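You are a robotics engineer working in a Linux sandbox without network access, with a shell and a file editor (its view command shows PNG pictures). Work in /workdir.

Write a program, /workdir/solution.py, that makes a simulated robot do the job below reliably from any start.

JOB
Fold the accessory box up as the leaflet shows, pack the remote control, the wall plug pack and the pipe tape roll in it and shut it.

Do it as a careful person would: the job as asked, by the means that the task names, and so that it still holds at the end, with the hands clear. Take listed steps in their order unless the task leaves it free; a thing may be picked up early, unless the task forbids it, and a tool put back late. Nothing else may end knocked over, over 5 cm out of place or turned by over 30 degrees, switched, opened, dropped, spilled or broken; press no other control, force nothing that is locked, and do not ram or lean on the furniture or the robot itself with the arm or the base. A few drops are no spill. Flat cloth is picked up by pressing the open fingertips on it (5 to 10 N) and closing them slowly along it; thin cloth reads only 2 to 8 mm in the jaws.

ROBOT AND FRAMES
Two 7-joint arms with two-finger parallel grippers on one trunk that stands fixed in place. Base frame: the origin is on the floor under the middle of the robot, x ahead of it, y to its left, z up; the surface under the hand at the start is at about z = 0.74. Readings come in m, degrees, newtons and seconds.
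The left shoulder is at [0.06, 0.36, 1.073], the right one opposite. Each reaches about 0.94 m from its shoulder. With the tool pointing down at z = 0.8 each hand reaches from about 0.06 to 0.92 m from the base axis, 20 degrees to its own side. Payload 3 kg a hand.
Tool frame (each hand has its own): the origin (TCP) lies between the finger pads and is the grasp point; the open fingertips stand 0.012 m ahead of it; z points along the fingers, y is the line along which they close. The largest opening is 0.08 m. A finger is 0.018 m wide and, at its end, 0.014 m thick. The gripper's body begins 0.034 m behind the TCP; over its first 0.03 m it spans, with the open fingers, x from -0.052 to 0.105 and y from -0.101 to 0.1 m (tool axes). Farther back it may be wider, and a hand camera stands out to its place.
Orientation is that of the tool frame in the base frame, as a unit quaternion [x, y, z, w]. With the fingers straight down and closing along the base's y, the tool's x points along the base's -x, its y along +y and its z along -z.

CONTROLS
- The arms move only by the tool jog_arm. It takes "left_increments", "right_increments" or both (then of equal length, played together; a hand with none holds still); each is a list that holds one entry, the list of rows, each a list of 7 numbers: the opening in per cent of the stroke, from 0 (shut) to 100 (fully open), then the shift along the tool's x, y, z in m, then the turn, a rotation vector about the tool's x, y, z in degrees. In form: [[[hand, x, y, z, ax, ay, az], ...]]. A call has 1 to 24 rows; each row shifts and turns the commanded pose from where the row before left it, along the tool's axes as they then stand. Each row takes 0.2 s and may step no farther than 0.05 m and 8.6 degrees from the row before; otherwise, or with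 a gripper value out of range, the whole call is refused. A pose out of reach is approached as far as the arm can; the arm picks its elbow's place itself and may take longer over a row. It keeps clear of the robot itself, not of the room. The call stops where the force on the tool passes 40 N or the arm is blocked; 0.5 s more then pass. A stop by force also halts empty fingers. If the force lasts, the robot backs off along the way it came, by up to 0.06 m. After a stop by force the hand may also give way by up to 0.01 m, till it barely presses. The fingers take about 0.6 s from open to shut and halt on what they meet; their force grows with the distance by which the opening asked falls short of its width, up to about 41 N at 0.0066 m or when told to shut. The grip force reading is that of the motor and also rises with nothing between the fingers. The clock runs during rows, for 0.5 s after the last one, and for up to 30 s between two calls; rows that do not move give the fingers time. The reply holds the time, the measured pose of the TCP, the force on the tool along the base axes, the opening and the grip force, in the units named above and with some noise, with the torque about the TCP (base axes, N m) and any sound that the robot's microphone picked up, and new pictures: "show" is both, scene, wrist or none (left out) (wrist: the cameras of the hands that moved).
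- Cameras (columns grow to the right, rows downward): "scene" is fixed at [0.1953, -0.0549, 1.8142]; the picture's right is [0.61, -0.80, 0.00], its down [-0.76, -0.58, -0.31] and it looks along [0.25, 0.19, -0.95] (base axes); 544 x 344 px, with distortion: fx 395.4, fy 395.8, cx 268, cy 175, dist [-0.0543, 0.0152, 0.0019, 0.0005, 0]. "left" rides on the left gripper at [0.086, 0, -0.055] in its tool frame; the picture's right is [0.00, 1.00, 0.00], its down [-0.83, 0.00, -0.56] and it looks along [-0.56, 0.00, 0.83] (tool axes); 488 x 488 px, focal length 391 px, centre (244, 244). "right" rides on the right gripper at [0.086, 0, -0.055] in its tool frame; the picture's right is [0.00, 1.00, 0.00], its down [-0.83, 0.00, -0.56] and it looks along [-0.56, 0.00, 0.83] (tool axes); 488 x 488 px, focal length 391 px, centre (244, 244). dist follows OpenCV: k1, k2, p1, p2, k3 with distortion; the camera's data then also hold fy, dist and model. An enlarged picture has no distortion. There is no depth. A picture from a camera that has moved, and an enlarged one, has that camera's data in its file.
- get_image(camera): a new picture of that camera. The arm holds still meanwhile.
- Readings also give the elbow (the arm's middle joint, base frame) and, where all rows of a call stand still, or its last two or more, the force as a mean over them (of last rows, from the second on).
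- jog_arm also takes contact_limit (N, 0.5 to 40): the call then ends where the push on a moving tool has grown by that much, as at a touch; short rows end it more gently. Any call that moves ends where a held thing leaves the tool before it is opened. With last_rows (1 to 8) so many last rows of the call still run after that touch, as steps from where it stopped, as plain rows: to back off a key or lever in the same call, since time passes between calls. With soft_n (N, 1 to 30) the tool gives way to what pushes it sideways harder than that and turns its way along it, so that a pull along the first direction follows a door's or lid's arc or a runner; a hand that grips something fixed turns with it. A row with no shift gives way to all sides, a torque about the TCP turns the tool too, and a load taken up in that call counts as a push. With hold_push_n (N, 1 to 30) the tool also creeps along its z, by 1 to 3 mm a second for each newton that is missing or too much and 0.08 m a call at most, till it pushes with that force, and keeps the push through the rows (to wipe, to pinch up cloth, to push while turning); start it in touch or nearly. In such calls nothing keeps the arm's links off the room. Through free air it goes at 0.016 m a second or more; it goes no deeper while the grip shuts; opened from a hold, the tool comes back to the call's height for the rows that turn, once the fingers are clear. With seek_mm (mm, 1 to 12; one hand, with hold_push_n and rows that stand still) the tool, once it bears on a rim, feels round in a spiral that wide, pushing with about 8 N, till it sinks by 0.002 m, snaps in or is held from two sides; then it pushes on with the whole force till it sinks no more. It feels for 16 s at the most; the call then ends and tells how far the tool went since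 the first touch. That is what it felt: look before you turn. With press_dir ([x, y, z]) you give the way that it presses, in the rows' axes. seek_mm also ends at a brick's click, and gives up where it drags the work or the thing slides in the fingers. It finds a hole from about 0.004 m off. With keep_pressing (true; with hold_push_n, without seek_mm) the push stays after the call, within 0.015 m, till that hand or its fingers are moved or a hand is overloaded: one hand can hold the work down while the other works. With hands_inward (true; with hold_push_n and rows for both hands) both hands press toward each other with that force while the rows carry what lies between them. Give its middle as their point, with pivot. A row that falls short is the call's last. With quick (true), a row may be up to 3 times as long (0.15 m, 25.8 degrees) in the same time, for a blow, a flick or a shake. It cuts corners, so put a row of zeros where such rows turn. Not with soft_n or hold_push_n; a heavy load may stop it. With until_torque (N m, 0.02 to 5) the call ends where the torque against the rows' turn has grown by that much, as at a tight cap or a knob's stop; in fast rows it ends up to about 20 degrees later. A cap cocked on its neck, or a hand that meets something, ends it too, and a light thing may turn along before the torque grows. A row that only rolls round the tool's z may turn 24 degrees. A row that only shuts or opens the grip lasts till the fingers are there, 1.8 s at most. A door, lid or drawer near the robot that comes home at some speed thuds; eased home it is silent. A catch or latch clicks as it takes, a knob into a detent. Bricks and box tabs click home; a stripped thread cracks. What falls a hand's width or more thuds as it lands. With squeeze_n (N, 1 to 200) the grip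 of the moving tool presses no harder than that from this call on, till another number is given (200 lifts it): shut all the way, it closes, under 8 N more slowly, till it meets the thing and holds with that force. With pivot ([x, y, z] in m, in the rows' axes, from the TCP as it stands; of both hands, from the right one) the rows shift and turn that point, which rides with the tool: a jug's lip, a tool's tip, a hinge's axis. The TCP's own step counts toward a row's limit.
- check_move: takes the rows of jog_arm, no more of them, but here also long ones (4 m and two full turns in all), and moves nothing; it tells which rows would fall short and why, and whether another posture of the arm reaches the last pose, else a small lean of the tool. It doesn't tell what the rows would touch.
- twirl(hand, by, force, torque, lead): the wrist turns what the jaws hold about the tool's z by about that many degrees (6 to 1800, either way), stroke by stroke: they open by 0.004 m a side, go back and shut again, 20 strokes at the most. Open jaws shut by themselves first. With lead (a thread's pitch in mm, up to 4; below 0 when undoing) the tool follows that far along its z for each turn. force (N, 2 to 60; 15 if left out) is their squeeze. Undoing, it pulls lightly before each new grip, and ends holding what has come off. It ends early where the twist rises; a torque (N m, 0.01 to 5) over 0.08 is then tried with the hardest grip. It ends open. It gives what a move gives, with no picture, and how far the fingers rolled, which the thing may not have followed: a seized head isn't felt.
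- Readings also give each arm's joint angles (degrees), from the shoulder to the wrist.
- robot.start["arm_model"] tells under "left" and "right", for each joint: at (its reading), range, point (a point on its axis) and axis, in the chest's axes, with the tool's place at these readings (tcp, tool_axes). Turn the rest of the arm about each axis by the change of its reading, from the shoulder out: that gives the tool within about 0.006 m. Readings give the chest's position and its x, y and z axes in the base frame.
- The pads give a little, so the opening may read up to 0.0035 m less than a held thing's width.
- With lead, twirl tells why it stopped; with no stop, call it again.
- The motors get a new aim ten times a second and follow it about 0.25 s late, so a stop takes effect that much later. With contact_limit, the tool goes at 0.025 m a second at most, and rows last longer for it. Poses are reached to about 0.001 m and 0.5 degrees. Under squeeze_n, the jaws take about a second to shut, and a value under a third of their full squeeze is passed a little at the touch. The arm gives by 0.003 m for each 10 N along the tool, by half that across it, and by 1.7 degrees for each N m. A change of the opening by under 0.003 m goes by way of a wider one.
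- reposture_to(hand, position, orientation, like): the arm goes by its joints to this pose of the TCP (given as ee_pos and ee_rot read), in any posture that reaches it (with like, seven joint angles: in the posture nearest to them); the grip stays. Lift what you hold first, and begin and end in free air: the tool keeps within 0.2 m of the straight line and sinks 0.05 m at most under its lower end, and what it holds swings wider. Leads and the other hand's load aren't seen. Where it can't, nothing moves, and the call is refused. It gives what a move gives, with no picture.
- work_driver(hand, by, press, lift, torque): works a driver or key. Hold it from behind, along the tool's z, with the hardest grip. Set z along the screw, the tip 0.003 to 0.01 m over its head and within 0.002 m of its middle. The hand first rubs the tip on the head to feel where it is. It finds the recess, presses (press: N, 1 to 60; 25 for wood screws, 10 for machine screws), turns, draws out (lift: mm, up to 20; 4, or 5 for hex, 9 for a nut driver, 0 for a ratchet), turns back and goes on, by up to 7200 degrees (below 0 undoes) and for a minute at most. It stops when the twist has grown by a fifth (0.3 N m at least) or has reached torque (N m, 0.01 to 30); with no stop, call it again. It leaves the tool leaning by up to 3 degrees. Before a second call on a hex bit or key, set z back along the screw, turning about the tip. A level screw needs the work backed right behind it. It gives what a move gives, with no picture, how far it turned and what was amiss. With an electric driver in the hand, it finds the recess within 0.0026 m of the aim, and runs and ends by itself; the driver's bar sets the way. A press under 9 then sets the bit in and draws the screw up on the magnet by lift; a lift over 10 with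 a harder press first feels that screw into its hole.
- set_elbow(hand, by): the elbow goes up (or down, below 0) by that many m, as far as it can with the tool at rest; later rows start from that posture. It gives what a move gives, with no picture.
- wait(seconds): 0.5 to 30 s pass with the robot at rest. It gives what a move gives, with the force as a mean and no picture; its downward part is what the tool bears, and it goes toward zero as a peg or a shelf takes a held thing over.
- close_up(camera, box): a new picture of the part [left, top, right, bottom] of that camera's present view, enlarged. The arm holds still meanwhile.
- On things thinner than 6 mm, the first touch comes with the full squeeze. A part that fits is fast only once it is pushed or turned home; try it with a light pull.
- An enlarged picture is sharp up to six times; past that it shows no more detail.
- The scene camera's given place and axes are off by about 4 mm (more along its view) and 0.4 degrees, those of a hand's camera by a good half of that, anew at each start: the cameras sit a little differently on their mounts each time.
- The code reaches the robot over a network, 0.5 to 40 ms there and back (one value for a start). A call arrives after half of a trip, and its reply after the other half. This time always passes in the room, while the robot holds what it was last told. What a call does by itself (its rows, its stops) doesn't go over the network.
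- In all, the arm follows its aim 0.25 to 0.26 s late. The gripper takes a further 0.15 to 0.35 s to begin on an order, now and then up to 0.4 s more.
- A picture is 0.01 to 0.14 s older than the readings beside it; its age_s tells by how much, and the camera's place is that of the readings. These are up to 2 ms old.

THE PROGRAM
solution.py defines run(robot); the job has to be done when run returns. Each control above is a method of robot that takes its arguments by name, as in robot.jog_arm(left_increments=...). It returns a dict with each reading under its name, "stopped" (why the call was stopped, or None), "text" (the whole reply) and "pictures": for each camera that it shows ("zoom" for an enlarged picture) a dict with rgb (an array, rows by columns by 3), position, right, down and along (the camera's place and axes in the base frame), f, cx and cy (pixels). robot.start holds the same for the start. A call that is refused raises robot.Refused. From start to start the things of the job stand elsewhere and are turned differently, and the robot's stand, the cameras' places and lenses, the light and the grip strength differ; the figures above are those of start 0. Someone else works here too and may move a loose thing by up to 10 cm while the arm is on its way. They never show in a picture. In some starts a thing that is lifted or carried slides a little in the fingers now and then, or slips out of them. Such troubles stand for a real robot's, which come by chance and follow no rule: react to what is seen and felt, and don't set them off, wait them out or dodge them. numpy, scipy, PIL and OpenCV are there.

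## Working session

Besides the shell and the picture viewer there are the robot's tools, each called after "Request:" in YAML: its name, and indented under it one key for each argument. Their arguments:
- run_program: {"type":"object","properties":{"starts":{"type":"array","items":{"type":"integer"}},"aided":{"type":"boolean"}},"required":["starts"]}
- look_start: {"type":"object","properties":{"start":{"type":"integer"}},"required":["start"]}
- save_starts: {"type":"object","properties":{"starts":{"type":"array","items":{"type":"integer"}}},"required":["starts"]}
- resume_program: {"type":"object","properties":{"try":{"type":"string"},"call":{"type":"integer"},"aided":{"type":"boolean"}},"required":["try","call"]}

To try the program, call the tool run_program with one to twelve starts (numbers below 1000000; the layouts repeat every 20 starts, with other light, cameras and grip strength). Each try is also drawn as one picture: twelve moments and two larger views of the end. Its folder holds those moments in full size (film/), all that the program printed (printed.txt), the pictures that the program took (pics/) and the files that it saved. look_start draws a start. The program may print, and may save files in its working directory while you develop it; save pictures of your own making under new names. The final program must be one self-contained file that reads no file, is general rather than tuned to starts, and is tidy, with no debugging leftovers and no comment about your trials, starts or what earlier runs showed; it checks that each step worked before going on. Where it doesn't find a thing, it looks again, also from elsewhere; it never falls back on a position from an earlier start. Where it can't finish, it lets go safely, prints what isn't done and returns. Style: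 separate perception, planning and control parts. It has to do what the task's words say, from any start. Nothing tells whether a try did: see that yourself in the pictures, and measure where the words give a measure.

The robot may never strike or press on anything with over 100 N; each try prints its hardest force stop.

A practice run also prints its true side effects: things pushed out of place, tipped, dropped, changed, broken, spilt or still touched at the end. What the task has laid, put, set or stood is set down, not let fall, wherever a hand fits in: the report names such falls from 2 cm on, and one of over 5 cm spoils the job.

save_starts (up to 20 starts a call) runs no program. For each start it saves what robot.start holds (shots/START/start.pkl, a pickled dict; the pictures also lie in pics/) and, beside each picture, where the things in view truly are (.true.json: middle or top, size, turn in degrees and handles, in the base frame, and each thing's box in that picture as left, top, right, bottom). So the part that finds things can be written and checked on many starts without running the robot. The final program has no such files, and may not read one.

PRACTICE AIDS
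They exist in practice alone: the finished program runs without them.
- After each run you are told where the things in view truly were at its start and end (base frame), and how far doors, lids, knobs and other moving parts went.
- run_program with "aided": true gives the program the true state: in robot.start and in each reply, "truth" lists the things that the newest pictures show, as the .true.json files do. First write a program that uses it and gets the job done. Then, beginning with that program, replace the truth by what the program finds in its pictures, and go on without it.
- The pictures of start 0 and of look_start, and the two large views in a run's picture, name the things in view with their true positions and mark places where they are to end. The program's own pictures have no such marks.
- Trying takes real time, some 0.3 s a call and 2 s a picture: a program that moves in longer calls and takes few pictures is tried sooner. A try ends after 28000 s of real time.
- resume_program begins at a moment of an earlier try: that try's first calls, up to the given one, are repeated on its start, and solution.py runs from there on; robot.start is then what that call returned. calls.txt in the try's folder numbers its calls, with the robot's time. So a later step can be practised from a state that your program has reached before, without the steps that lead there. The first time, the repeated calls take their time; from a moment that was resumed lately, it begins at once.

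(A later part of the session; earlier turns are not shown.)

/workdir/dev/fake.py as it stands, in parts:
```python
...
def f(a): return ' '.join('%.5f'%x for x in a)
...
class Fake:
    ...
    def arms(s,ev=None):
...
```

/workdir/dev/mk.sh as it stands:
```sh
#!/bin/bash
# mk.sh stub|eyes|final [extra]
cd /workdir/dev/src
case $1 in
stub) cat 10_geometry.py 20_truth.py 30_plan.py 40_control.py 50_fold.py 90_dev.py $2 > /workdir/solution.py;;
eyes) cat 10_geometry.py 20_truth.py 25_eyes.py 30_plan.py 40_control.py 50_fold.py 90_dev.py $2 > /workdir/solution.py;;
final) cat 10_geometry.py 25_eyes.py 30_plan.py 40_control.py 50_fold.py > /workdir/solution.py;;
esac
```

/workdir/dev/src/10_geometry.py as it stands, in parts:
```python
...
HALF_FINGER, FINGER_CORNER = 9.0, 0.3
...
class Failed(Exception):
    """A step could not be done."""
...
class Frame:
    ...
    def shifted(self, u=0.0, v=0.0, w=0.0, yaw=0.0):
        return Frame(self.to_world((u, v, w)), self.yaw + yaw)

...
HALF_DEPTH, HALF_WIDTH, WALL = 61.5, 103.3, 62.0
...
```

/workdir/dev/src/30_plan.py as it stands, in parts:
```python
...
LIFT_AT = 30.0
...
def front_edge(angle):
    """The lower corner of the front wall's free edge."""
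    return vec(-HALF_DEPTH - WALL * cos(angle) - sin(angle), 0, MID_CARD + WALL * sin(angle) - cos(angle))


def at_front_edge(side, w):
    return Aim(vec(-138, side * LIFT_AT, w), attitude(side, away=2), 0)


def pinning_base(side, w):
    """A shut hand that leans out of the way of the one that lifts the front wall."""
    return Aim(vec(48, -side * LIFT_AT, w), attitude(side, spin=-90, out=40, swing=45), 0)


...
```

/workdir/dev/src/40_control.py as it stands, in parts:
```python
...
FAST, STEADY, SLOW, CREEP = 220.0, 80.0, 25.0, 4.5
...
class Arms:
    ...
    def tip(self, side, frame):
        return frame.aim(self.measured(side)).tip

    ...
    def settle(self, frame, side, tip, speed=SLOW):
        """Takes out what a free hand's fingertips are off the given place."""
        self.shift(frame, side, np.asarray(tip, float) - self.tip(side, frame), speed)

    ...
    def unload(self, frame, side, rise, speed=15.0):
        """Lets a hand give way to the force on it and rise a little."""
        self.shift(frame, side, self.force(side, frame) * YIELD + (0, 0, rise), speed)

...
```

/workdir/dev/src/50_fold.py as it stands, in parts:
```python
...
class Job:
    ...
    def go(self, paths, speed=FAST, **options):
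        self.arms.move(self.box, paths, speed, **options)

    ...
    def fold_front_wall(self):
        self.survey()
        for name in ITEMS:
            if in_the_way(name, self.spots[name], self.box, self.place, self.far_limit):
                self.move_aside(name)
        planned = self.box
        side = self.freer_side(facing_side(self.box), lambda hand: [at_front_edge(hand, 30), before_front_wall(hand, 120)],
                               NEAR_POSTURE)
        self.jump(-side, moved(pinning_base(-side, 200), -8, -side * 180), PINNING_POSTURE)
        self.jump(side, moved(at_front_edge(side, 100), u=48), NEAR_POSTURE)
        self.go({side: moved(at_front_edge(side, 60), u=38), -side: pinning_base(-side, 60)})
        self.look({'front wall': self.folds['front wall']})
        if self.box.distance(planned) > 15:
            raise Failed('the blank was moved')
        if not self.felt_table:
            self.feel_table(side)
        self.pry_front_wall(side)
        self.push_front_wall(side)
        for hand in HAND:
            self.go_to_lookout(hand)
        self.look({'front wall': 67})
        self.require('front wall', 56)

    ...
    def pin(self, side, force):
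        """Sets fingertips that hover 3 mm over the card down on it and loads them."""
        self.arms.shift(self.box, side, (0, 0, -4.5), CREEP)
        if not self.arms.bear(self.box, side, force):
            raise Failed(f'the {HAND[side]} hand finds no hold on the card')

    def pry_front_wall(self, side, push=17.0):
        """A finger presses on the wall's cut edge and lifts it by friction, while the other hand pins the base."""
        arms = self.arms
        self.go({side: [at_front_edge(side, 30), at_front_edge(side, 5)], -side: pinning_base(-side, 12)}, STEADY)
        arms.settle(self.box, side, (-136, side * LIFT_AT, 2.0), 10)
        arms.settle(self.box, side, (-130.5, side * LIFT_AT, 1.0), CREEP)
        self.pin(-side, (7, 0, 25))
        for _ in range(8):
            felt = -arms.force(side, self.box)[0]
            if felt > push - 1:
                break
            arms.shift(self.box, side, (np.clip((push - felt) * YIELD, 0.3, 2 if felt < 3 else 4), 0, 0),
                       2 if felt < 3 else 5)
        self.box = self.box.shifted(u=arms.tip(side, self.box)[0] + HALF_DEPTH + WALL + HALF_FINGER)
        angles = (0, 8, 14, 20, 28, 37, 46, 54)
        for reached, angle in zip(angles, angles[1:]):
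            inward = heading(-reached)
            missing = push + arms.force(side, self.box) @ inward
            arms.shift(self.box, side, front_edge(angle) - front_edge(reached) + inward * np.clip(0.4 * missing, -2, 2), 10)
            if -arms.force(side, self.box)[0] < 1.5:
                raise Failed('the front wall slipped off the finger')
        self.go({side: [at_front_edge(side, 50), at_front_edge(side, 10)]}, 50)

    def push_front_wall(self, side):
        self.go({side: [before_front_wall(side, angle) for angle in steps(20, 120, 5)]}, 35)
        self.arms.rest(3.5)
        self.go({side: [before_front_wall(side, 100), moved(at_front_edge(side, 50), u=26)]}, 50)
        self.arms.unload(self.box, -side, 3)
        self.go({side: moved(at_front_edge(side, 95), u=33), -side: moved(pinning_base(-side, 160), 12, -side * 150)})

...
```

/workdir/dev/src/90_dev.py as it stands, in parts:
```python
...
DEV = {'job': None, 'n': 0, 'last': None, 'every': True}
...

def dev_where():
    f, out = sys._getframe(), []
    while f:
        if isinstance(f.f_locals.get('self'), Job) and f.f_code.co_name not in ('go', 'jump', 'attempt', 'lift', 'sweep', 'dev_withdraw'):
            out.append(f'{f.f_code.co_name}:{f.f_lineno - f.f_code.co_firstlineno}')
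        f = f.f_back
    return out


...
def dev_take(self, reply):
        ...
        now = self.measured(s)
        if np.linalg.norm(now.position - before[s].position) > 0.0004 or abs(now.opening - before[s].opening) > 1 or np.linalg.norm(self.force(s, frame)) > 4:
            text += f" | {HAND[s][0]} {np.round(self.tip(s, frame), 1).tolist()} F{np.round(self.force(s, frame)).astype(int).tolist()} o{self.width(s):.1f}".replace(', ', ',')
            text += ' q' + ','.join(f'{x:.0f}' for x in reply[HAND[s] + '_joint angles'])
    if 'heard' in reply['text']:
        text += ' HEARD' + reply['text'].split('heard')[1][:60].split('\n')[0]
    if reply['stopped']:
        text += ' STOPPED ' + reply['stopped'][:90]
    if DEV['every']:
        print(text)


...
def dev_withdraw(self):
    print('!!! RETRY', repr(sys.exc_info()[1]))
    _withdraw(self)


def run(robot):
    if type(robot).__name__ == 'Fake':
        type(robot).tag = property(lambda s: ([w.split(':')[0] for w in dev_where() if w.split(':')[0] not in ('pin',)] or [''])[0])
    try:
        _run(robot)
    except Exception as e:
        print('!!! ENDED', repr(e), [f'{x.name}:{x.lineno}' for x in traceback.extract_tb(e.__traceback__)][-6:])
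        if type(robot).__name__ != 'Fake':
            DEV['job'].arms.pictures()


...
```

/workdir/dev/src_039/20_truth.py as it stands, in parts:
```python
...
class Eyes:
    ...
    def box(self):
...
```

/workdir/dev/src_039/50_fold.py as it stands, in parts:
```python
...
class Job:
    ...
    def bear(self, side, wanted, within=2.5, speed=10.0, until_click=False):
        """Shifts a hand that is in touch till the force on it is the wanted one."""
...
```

```bash
cd /workdir/runs; ls 040_start36 | head -30; cut -c1-210 040_start36/printed.txt | sed 's/ q[-0-9,]*//g' | sed -n 1,75p
```

```text
calls.txt
film
film.png
look_004.pkl
look_009.pkl
look_012.pkl
look_024.pkl
look_037.pkl
look_057.pkl
pics
printed.txt
solution.py
  1   2.3 survey:3<fold_front_wall:1 box[-93,-85,1]y-29 ptr[322,-385,752]y163 rc[588,195,749]y72 wpp[569,-401,751]y-106 | l [-90.6,240.0,370.1] F[0,0,0] o79.9
  2   3.8 survey:3<fold_front_wall:1  | l [-90.2,239.8,369.9] F[-1,1,0] o79.9 | r [-90.7,-239.7,369.8] F[-1,0,1] o80.2
  3   4.5 survey:4<fold_front_wall:1 
  4   5.4 survey:5<fold_front_wall:1 
  5   8.1 go_to_lookout:1<survey:8 box[0,0,1]y-0 | l [-84.2,265.3,320.3] F[0,1,1] o79.9
  6   8.8 go_to_lookout:2<survey:8 
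  7  11.7 go_to_lookout:1<survey:8  | r [141.2,-136.1,320.2] F[0,1,0] o80.2
  8  12.4 go_to_lookout:2<survey:8 
  9  13.4 survey:9<fold_front_wall:1 
 10  15.8 pick_up:6<move_aside:3 box[0,0,1]y0 | l [55.4,352.8,129.9] F[0,1,-1] o79.9
 11  16.6 pick_up:7<move_aside:3  | l [53.0,353.2,70.3] F[0,0,1] o79.9
 12  17.6 pick_up:8<move_aside:3 
 13  18.3 pick_up:13<move_aside:3  | l [53.0,353.2,34.6] F[0,0,1] o79.9
 14  19.8 pick_up:14<move_aside:3  | l [55.5,353.1,9.1] F[0,-1,0] o79.9
 15  22.1 pick_up:15<move_aside:3 rc[588,196,749]y72 | l [55.5,353.0,9.1] F[0,0,1] o43.4
 16  23.2 pick_up:18<move_aside:3 rc[587,195,784]y72 | l [54.2,352.1,43.9] F[1,0,0] o43.4
 17  25.5 move_aside:7<fold_front_wall:4 rc[580,402,786]y72 | l [-53.1,529.2,46.0] F[0,0,-1] o43.4
 18  26.4 move_aside:8<fold_front_wall:4 rc[578,400,755]y72 | l [-53.4,526.5,14.8] F[0,0,-1] o43.4
 19  28.2 move_aside:9<fold_front_wall:4 rc[578,400,749]y72 | l [-53.9,526.6,8.8] F[0,0,0] o43.4 STOPPED stopped in row 6 (left hand): the force on the tool changed by as much as was aske
 20  29.9 move_aside:10<fold_front_wall:4  | l [-53.9,526.6,8.8] F[0,0,0] o80.0
 21  31.1 move_aside:12<fold_front_wall:4  | l [-56.5,524.6,130.3] F[0,1,0] o80.0
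 22  33.0 pick_up:6<move_aside:3  | l [-55.6,524.0,130.9] F[0,0,0] o80.0 | r [331.2,-176.5,130.2] F[0,-1,0] o80.2
 23  33.9 pick_up:7<move_aside:3  | r [329.1,-175.6,70.7] F[0,0,0] o80.2
 24  34.8 pick_up:8<move_aside:3 
 25  35.7 pick_up:13<move_aside:3  | r [330.7,-176.7,34.8] F[1,-1,0] o80.2
 26  37.2 pick_up:14<move_aside:3  | r [331.8,-176.1,11.0] F[1,0,0] o80.2
 27  39.3 pick_up:15<move_aside:3 wpp[569,-402,751]y-106 | r [331.6,-175.8,10.8] F[-1,0,0] o44.0
 28  40.4 pick_up:18<move_aside:3 wpp[568,-401,786]y-106 | r [329.8,-176.5,45.4] F[0,1,0] o44.0
 29  41.1 move_aside:7<fold_front_wall:4 wpp[559,-401,785]y-106 | r [322.1,-179.9,45.4] F[1,1,-1] o44.0
 30  42.0 move_aside:8<fold_front_wall:4 wpp[559,-400,757]y-106 | r [322.1,-179.8,16.6] F[0,-1,0] o44.0
 31  43.9 move_aside:9<fold_front_wall:4 wpp[558,-401,751]y-106 | r [321.2,-180.5,11.0] F[0,1,0] o44.0 STOPPED stopped in row 6 (right hand): the force on the tool changed by as much as w
 32  45.6 move_aside:10<fold_front_wall:4  | r [321.2,-180.5,11.0] F[0,0,1] o80.1
 33  46.7 move_aside:12<fold_front_wall:4  | r [321.7,-183.2,129.7] F[1,0,0] o80.1
 34  50.4 fold_front_wall:8  | r [39.6,-150.1,200.3] F[0,0,0] o80.1
 35  52.5 fold_front_wall:9  | l [-90.2,29.5,99.8] F[0,0,-1] o80.0
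 36  54.2 fold_front_wall:10  | l [-100.0,29.7,60.9] F[0,0,0] o0.0 | r [47.1,31.5,63.6] F[0,0,0] o0.1
 37  55.2 look:3<fold_front_wall:11  | l [-99.7,30.0,61.0] F[0,1,0] o0.0
 38  56.5 feel_table:2<fold_front_wall:15  | l [-86.5,30.8,8.8] F[0,0,0] o0.0
 39  58.8 feel_table:3<fold_front_wall:15 box[0,-1,1]y0 | l [-84.7,29.7,3.6] F[1,0,0] o0.0 STOPPED stopped in row 9 (left hand): the force on the tool changed by as much as was asked; th
 40  59.5 feel_table:8<fold_front_wall:15  | l [-85.5,29.7,19.7] F[0,1,1] o0.0
 41  61.2 pry_front_wall:3<fold_front_wall:16  | l [-139.6,30.6,4.9] F[0,0,0] o0.0 | r [48.8,28.9,11.9] F[0,0,0] o0.1
 42  62.3 pry_front_wall:4<fold_front_wall:16  | l [-135.0,29.9,2.9] F[0,0,0] o0.0
 43  64.0 pry_front_wall:5<fold_front_wall:16 box[4,0,2]y0 | l [-129.6,30.2,0.7] F[0,0,0] o0.0
 44  65.5 pin:2<pry_front_wall:6 box[4,0,1]y0 | r [48.0,29.6,8.6] F[0,-1,4] o0.1
 45  67.0 pin:3<pry_front_wall:6  | r [47.9,29.6,8.2] F[1,-1,26] o0.1
 46  68.0 pin:3<pry_front_wall:6  | r [47.9,29.6,8.2] F[5,-1,24] o0.1
 47  69.5 pry_front_wall:11<fold_front_wall:16  | l [-129.6,30.0,0.4] F[-4,-2,1] o0.0 | r [47.9,29.6,8.2] F[6,0,24] o0.1
 48  70.8 pry_front_wall:11<fold_front_wall:16  | l [-129.4,29.9,0.5] F[-17,3,5] o0.0 | r [47.9,29.6,8.2] F[6,-1,25] o0.1
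 49  72.3 pry_front_wall:18<fold_front_wall:16 box[0,0,2]y0 fw=6 | l [-132.1,29.9,7.1] F[-12,0,-1] o0.0 | r [44.9,29.6,8.2] F[6,-1,24] o0.1
 50  73.6 pry_front_wall:18<fold_front_wall:16 box[1,0,2]y0 fw=12 | l [-130.5,30.1,13.4] F[-15,1,-2] o0.0 | r [45.5,29.6,8.2] F[7,0,24] o0.1
 51  74.9 pry_front_wall:18<fold_front_wall:16 box[3,0,2]y0 fw=17 | l [-127.8,29.7,18.7] F[-18,2,1] o0.0 | r [46.7,29.5,8.4] F[11,0,22] o0.1
 52  76.4 pry_front_wall:18<fold_front_wall:16 box[4,-1,1]y0 fw=25 | l [-123.6,29.5,27.5] F[-17,1,4] o0.0 | r [47.4,29.3,8.3] F[13,0,23] o0.1
 53  77.9 pry_front_wall:18<fold_front_wall:16 fw=36 | l [-117.8,29.6,37.7] F[-21,1,9] o0.0 | r [47.4,29.3,8.3] F[13,0,22] o0.1
 54  79.4 pry_front_wall:18<fold_front_wall:16 fw=47 | l [-110.4,29.4,46.7] F[-12,1,6] o0.0 | r [47.3,29.3,8.3] F[13,0,22] o0.1
 55  80.9 pry_front_wall:18<fold_front_wall:16 fw=55 | l [-103.4,29.7,52.7] F[-12,1,10] o0.0 | r [47.4,29.3,8.3] F[13,0,22] o0.1
 56  81.9 pry_front_wall:21<fold_front_wall:16 box[1,-2,1]y0 fw=24 | l [-109.5,29.7,49.7] F[1,0,0] o0.0 | r [46.6,29.1,8.9] F[0,0,2] o14.0 STOPPED stopped in row 3
!!! ENDED Stopped('stopped in row 3 (right hand): the force on the tool passed its limit at 40 N (the readings are from after the stop); the commanded pose is now the measured one') ['_run:1299', 'fold_front_wa
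 57  82.8  box[4,0,1]y0 | r [46.7,29.0,8.8] F[-1,-1,1] o0.1
```

```bash
cd /workdir/runs; for s in 39 24 31; do echo == $s; cut -c1-190 040_start$s/printed.txt | sed 's/ q[-0-9,]*//g; s/<fold_front_wall:[0-9]*//' | grep -E "feel_table:3|pry_front_wall:(5|11|18|21)|push_front" | tail -n 17 | cut -c1-150; done
```

```text
== 39
 27  41.6 pry_front_wall:11  | l [-131.2,30.9,1.1] F[-14,1,0] o0.1 | r [47.8,29.7,7.9] F[7,0,24] o0.0
 28  42.5 pry_front_wall:11  | l [-130.9,30.8,1.1] F[-16,2,0] o0.1 | r [48.1,29.7,8.0] F[8,1,22] o0.0
 29  43.2 pry_front_wall:11 box[4,0,1]y0 | l [-129.9,30.6,0.7] F[-16,1,0] o0.1 | r [48.4,29.5,8.1] F[10,0,21] o0.0
 30  44.0 pry_front_wall:11  | l [-129.3,30.1,1.0] F[-16,1,1] o0.1 | r [48.9,29.2,8.1] F[10,1,21] o0.0
 31  45.5 pry_front_wall:18 box[1,0,2]y0 fw=8 | l [-131.1,30.2,9.2] F[-17,0,-1] o0.1 | r [46.1,29.1,8.2] F[11,0,21] o0.0
 32  46.8 pry_front_wall:18 fw=13 | l [-129.9,30.4,16.0] F[-16,1,-1] o0.1 | r [46.1,29.2,8.2] F[11,2,21] o0.0
 33  48.1 pry_front_wall:18 fw=18 | l [-128.2,30.3,20.9] F[-18,0,1] o0.1 | r [46.2,29.1,8.2] F[11,1,21] o0.0
 34  49.7 pry_front_wall:18 box[1,0,1]y0 fw=29 | l [-123.9,30.2,31.6] F[-19,1,5] o0.1 | r [46.3,29.1,8.2] F[11,0,20] o0.0
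 35  51.2 pry_front_wall:18 fw=39 | l [-117.6,29.7,41.1] F[-11,2,3] o0.1 | r [46.3,29.1,8.2] F[11,1,21] o0.0
 36  52.9 pry_front_wall:18 fw=47 | l [-110.6,29.5,48.2] F[-14,4,10] o0.1 | r [46.3,29.0,8.2] F[11,0,20] o0.0
 37  54.4 pry_front_wall:18 fw=56 | l [-103.2,29.7,54.1] F[-10,3,9] o0.1 | r [46.3,29.0,8.2] F[10,1,21] o0.0
 38  56.6 pry_front_wall:21 box[0,0,1]y0 fw=24 | l [-138.5,29.2,12.2] F[-1,0,0] o0.1 | r [44.7,28.9,8.2] F[9,1,23] o0.0
 39  61.6 push_front_wall:1 box[-1,0,1]y-1 fw=117 | l [-48.5,41.5,48.9] F[-2,-3,3] o0.1 | r [44.0,29.0,8.2] F[5,-2,26] o0.0
 40  65.6 push_front_wall:2  | l [-48.5,41.7,48.7] F[-2,-3,3] o0.1 | r [43.9,29.0,8.2] F[6,0,23] o0.0
 41  67.5 push_front_wall:3 fw=66 | l [-111.2,30.2,49.6] F[0,0,-1] o0.1 | r [43.8,29.1,8.2] F[6,0,24] o0.0
 42  69.1 push_front_wall:4 box[-3,0,1]y0 | r [39.4,29.2,12.6] F[1,0,0] o0.0
 43  70.6 push_front_wall:5  | l [-104.2,30.3,94.3] F[0,0,1] o0.1 | r [57.6,-118.4,159.3] F[0,0,0] o0.0
== 24
 43  65.8 pry_front_wall:5 box[3,0,1]y0 | r [-130.9,-30.9,-0.4] F[0,0,-1] o0.1
 48  72.2 pry_front_wall:11 fw=1 | l [47.8,-29.7,7.9] F[8,1,25] o0.0
 49  73.7 pry_front_wall:11 fw=0 | l [47.8,-29.7,7.9] F[7,0,25] o0.0 | r [-130.7,-30.8,-0.6] F[-7,0,1] o0.1
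 50  75.1 pry_front_wall:11 box[3,0,1]y0 | l [47.8,-29.7,7.9] F[9,0,25] o0.0 | r [-130.2,-30.8,-0.9] F[-18,-1,2] o0.1
 51  76.6 pry_front_wall:18 box[1,0,1]y0 fw=6 | l [45.8,-29.7,7.9] F[8,0,25] o0.0 | r [-132.0,-31.1,6.3] F[-16,-2,0] o0.1
 52  77.9 pry_front_wall:18 fw=12 | l [46.2,-29.6,7.9] F[9,0,25] o0.0 | r [-130.6,-30.8,12.5] F[-16,-2,-1] o0.1
 53  79.3 pry_front_wall:18 box[2,-1,1]y0 fw=19 | l [46.4,-29.7,7.9] F[10,0,25] o0.0 | r [-128.2,-31.1,19.5] F[-16,2,0] o0.1
 54  80.8 pry_front_wall:18 box[2,-1,0]y0 fw=26 | l [46.5,-29.7,7.9] F[11,-1,24] o0.0 | r [-125.1,-31.5,27.2] F[-20,-1,5] o0.1
 55  82.4 pry_front_wall:18 fw=39 | l [46.6,-29.7,7.9] F[10,-2,25] o0.0 | r [-117.8,-31.1,38.2] F[-13,-2,4] o0.1
 56  84.1 pry_front_wall:18 fw=52 | l [46.6,-29.7,7.9] F[10,-1,24] o0.0 | r [-108.5,-30.3,45.2] F[-12,1,7] o0.1
 57  85.7 pry_front_wall:18 fw=62 | l [46.6,-29.7,7.9] F[10,-1,25] o0.0 | r [-99.6,-30.6,50.2] F[-6,-1,5] o0.1
 58  88.0 pry_front_wall:21 fw=28 | l [46.2,-29.6,7.9] F[8,-1,25] o0.0 | r [-136.8,-30.6,9.3] F[-1,0,0] o0.1
 59  93.0 push_front_wall:1 box[1,-1,0]y1 fw=117 | l [45.9,-29.8,7.9] F[8,0,28] o0.0 | r [-47.6,-40.9,47.0] F[-3,4,2] o0.1
 60  97.0 push_front_wall:2  | l [45.8,-29.9,7.8] F[8,0,26] o0.0 | r [-47.6,-41.1,47.0] F[-2,3,2] o0.1
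 61  98.9 push_front_wall:3 fw=66 | l [45.7,-29.9,7.8] F[8,0,25] o0.0 | r [-110.8,-30.4,48.9] F[-1,0,0] o0.1
 62 100.5 push_front_wall:4 box[-2,-1,0]y1 | l [41.5,-29.6,12.0] F[0,0,0] o0.0
 63 102.0 push_front_wall:5  | l [59.7,119.8,159.4] F[0,0,0] o0.0 | r [-102.9,-31.3,93.8] F[0,0,1] o0.1
== 31
 55  82.7 pry_front_wall:5 box[3,0,2]y-1 | l [-130.4,30.2,0.3] F[-2,-1,3] o0.1
 61  90.0 pry_front_wall:11  | l [-130.1,29.8,0.4] F[-3,0,1] o0.1 | r [47.3,30.0,8.2] F[7,1,25] o0.0
 62  91.3 pry_front_wall:11  | l [-130.0,29.9,0.5] F[-14,0,4] o0.1 | r [47.3,30.0,8.2] F[7,0,25] o0.0
 63  92.2 pry_front_wall:11  | l [-129.9,29.8,0.5] F[-18,0,6] o0.1 | r [47.3,30.0,8.2] F[8,0,25] o0.0
 64  93.7 pry_front_wall:18 box[1,0,1]y-1 fw=6 | l [-132.1,29.7,6.7] F[-17,0,0] o0.1 | r [44.8,29.9,8.2] F[8,1,24] o0.0
 65  95.0 pry_front_wall:18 box[1,-1,2]y-1 fw=10 | l [-131.1,29.3,12.1] F[-16,1,-1] o0.1 | r [45.1,29.9,8.2] F[9,1,24] o0.0
 66  96.4 pry_front_wall:18 fw=16 | l [-129.2,29.2,18.2] F[-18,0,1] o0.1 | r [45.5,29.8,8.2] F[9,0,25] o0.0
 67  97.9 pry_front_wall:18 box[2,-1,1]y-1 fw=25 | l [-125.7,29.0,27.4] F[-19,2,4] o0.1 | r [46.1,29.9,8.2] F[10,1,24] o0.0
 68  99.4 pry_front_wall:18 fw=36 | l [-119.7,29.1,38.0] F[-16,1,6] o0.1 | r [46.1,29.9,8.2] F[11,1,24] o0.0
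 69 100.9 pry_front_wall:18 fw=47 | l [-111.7,29.0,47.0] F[-15,-1,9] o0.1 | r [46.1,29.8,8.2] F[10,2,24] o0.0
 70 102.4 pry_front_wall:18 fw=56 | l [-104.0,29.2,53.2] F[-11,0,11] o0.1 | r [46.1,29.8,8.2] F[10,1,24] o0.0
 71 104.5 pry_front_wall:21 box[1,-1,1]y0 fw=24 | l [-137.4,30.4,10.3] F[-1,0,0] o0.1 | r [45.4,29.7,8.0] F[6,-1,26] o0.0
 72 109.5 push_front_wall:1 box[1,-1,1]y-1 fw=115 | l [-49.3,39.2,48.6] F[-4,-4,1] o0.1 | r [45.2,29.7,8.0] F[7,0,26] o0.0
 73 113.5 push_front_wall:2 fw=116 | l [-48.9,39.8,48.3] F[-3,-2,1] o0.1 | r [45.1,29.8,8.0] F[7,-1,26] o0.0
 74 115.5 push_front_wall:3 fw=65 | l [-110.9,30.3,51.0] F[0,0,0] o0.1 | r [45.0,29.8,8.0] F[7,-1,26] o0.0
 75 117.2 push_front_wall:4 box[-2,-1,1]y0 | l [-110.7,30.4,50.6] F[0,0,0] o0.1 | r [39.6,29.3,10.6] F[0,1,0] o0.0
 76 118.8 push_front_wall:5  | l [-104.3,30.4,94.7] F[-1,0,0] o0.1 | r [58.4,-120.8,158.1] F[0,-1,0] o0.0
```

```bash
cd /workdir/dev; python - <<'E'
import re
p='src/50_fold.py'; s=open(p).read()
s=s.replace("""        self.pry_front_wall(side)
        self.push_front_wall(side)
""","""        if self.folds['front wall'] < 18:
            self.pry_front_wall(side)
        else:
            self.go({side: [at_front_edge(side, 50), at_front_edge(side, 8)], -side: pinning_base(-side, 12)}, STEADY)
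            self.pin(-side, (5, 0, 25))
        self.push_front_wall(side)
""")
s=s.replace("""        arms = self.arms
        self.go({side: [at_front_edge(side, 30), at_front_edge(side, 5)], -side: pinning_base(-side, 12)}, STEADY)
        arms.settle(self.box, side, (-136, side * LIFT_AT, 2.0), 10)
        arms.settle(self.box, side, (-130.5, side * LIFT_AT, 1.0), CREEP)
""","""        arms, first = self.arms, max(0.0, self.folds['front wall'])
        edge, low = front_edge(first)[0], max(1.0, front_edge(first)[2] - 6)
        self.go({side: [at_front_edge(side, 30), at_front_edge(side, low + 4)], -side: pinning_base(-side, 12)}, STEADY)
        arms.settle(self.box, side, (edge - 12.5, side * LIFT_AT, low + 1), 10)
        arms.settle(self.box, side, (edge - 7, side * LIFT_AT, low), CREEP)
""")
s=s.replace("""        self.box = self.box.shifted(u=arms.tip(side, self.box)[0] + HALF_DEPTH + WALL + HALF_FINGER)
        angles = (0, 8, 14, 20, 28, 37, 46, 54)
""","""        self.box = self.box.shifted(u=arms.tip(side, self.box)[0] + HALF_FINGER - edge)
        angles = [first] + [angle for angle in (8, 14, 20, 28, 37, 46, 54) if angle > first + 3]
""")
s=s.replace("""                raise Failed('the front wall slipped off the finger')
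        self.go(""","""                raise Failed('the front wall slipped off the finger')
        arms.unload(self.box, side, 0, 3)
        arms.bear(self.box, -side, (5, 0, 23), within=4, speed=CREEP)
        self.go(""")
open(p,'w').write(s)
p='src/90_dev.py'; s=open(p).read()
s=s.replace("""    if DEV['every']:
        print(text)
""","""    dev_log(text, type(self.robot).__name__ == 'Fake' and DEV['every'])
""")
s=s.replace("""def dev_where():""","""def dev_log(text, loud=False):
    if loud:
        print(text)
    if DEV['job'] is None or type(DEV['job'].arms.robot).__name__ != 'Fake':
        with open('log.txt', 'a') as f:
            f.write(text + '\\n')


def dev_where():""")
s=s.replace("""    print('!!! RETRY', repr(sys.exc_info()[1]))""","""    dev_log(f"!!! RETRY {DEV['n']} {dev_where()[:1]} {repr(sys.exc_info()[1])[:130]}", True)""")
s=s.replace("""        print('!!! ENDED', repr(e), [f'{x.name}:{x.lineno}' for x in traceback.extract_tb(e.__traceback__)][-6:])""","""        dev_log(f"!!! ENDED {DEV['n']} {repr(e)[:130]} {[f'{x.name}:{x.lineno}' for x in traceback.extract_tb(e.__traceback__)][-6:]}", True)""")
open(p,'w').write(s)
E
cat t.py; ./mk.sh stub; (python t.py 4 > /tmp/t4.txt 2>&1 &) ; python t.py 16 > /tmp/t16.txt 2>&1; sleep 20; tail -n 5 /tmp/t4.txt | cut -c1-300; tail -n 5 /tmp/t16.txt | cut -c1-300; grep -h '!!!' /tmp/t4.txt /tmp/t16.txt
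```

```text
import sys,time,traceback,os; sys.path.insert(0,'/workdir/dev')
from fake import *
def load(extra=''):
    g={'__name__':'sol'}; exec(compile(''.join(open('/workdir/dev/src/'+f).read() for f in ('10_geometry.py','20_truth.py','30_plan.py','40_control.py','50_fold.py','90_dev.py'))+extra,'sol','exec'),g); return g
def go(r,fn):
    t=time.time()
    try: fn(r)
    except Exception as e: print('EXC',repr(e),[x.name for x in traceback.extract_tb(e.__traceback__)][-4:],traceback.extract_tb(e.__traceback__)[-1].lineno)
    pickle.dump((r.track,{h:np.radians(r.S[h+'_joint angles']) for h in H}),open('/tmp/track.pkl','wb'))
    r.report(); print('real',round(time.time()-t))
if __name__=='__main__':
    g=load(); r=Fake(int(sys.argv[1])); go(r,g['run']); r.film(n=16)
TOUCH 360.0 ('fold_wing', 'lid', 'right body')
TOUCH 361.2 ('fold_wing', 'left body', 'left lid wing')
TOUCH 525.3 ('shut_lid', 'left body', 'tuck flap')
calls 310 time 544 hardest 26
real 137
TOUCH 359.0 ('fold_wing', 'right body', 'right lid wing')
TOUCH 422.8 ('shake_down', 'leaflet', 'tuck flap')
TOUCH 537.5 ('shut_lid', 'left body', 'tuck flap')
calls 322 time 556 hardest 26
real 144
```

```bash
cd /workdir/dev; grep -h TOUCH /tmp/t4.txt | cut -c1-100; echo; grep -h TOUCH /tmp/t16.txt | cut -c1-100; grep -h "look:3<shut_lid" /tmp/t4.txt /tmp/t16.txt | cut -c1-200;  grep -h "shut_lid" /tmp/t16.txt | sed 's/ q[-0-9,]*//g' | cut -c1-170 | tail -n 12
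```

```text
TOUCH 276.9 ('press_tabs_home', 'left body', 'left wall top')
TOUCH 318.0 ('press_tabs_home', 'right body', 'right wall top')
TOUCH 333.2 ('fold_wing', 'left body', 'lid')
TOUCH 333.8 ('fold_wing', 'right body', 'right lid wing')
TOUCH 360.0 ('fold_wing', 'lid', 'right body')
TOUCH 361.2 ('fold_wing', 'left body', 'left lid wing')
TOUCH 525.3 ('shut_lid', 'left body', 'tuck flap')

TOUCH 220.0 ('fold_back_ear', 'leaflet', 'right body')
TOUCH 274.6 ('press_tabs_home', 'right body', 'right wall top')
TOUCH 315.8 ('press_tabs_home', 'left body', 'left wall top')
TOUCH 330.9 ('fold_wing', 'lid', 'right body')
TOUCH 331.7 ('fold_wing', 'left body', 'left lid wing')
TOUCH 357.8 ('fold_wing', 'left body', 'lid')
TOUCH 359.0 ('fold_wing', 'right body', 'right lid wing')
TOUCH 422.8 ('shake_down', 'leaflet', 'tuck flap')
TOUCH 537.5 ('shut_lid', 'left body', 'tuck flap')
309 544.0 look:3<shut_lid:21 
321 556.4 look:3<shut_lid:21 
312 540.4 shut_lid:14 box[4,0,2]y-2 ptr[-17,40,15]y161 rc[38,-2,12]y-1 t=98 | l [-83.9,1.5,86.5] F[0,0,0] o-0.0 | r [34.5,-35.1,66.9] F[2,0,3] o80.1
313 541.9 shut_lid:15 wpp[-20,-28,14]y-92 | l [-85.0,180.0,120.0] F[0,0,0] o-0.0
314 544.2 shut_lid:16 box[0,-1,2]y-3 l=91 ptr[-19,39,15]y160 rc[36,-3,12]y-2 t=89 wpp[-23,-28,14]y-93 | r [26.8,-35.0,48.9] F[1,0,6] o80.1
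315 548.2 shut_lid:17  | r [26.6,-35.0,48.9] F[1,0,6] o80.1
316 549.5 shut_lid:18  | r [26.4,-35.0,110.0] F[0,0,0] o80.0
317 552.7 go_to_lookout:1<shut_lid:20 l=90 | l [7.8,228.3,320.1] F[0,0,0] o-0.0
318 553.4 go_to_lookout:2<shut_lid:20  | l [7.8,228.3,320.1] F[0,0,0] o80.0
319 554.8 go_to_lookout:1<shut_lid:20  | r [9.4,-231.7,320.1] F[0,0,0] o80.0
320 555.5 go_to_lookout:2<shut_lid:20 
321 556.4 look:3<shut_lid:21 
shut_lid       gap 0.035 hand hand lim 5 l4 low 0.119 rl7 side 0.5  left body/tuck flap 0@537; left body/lid 2@535; left body/left lid wing 7@536
TOUCH 537.5 ('shut_lid', 'left body', 'tuck flap')
```

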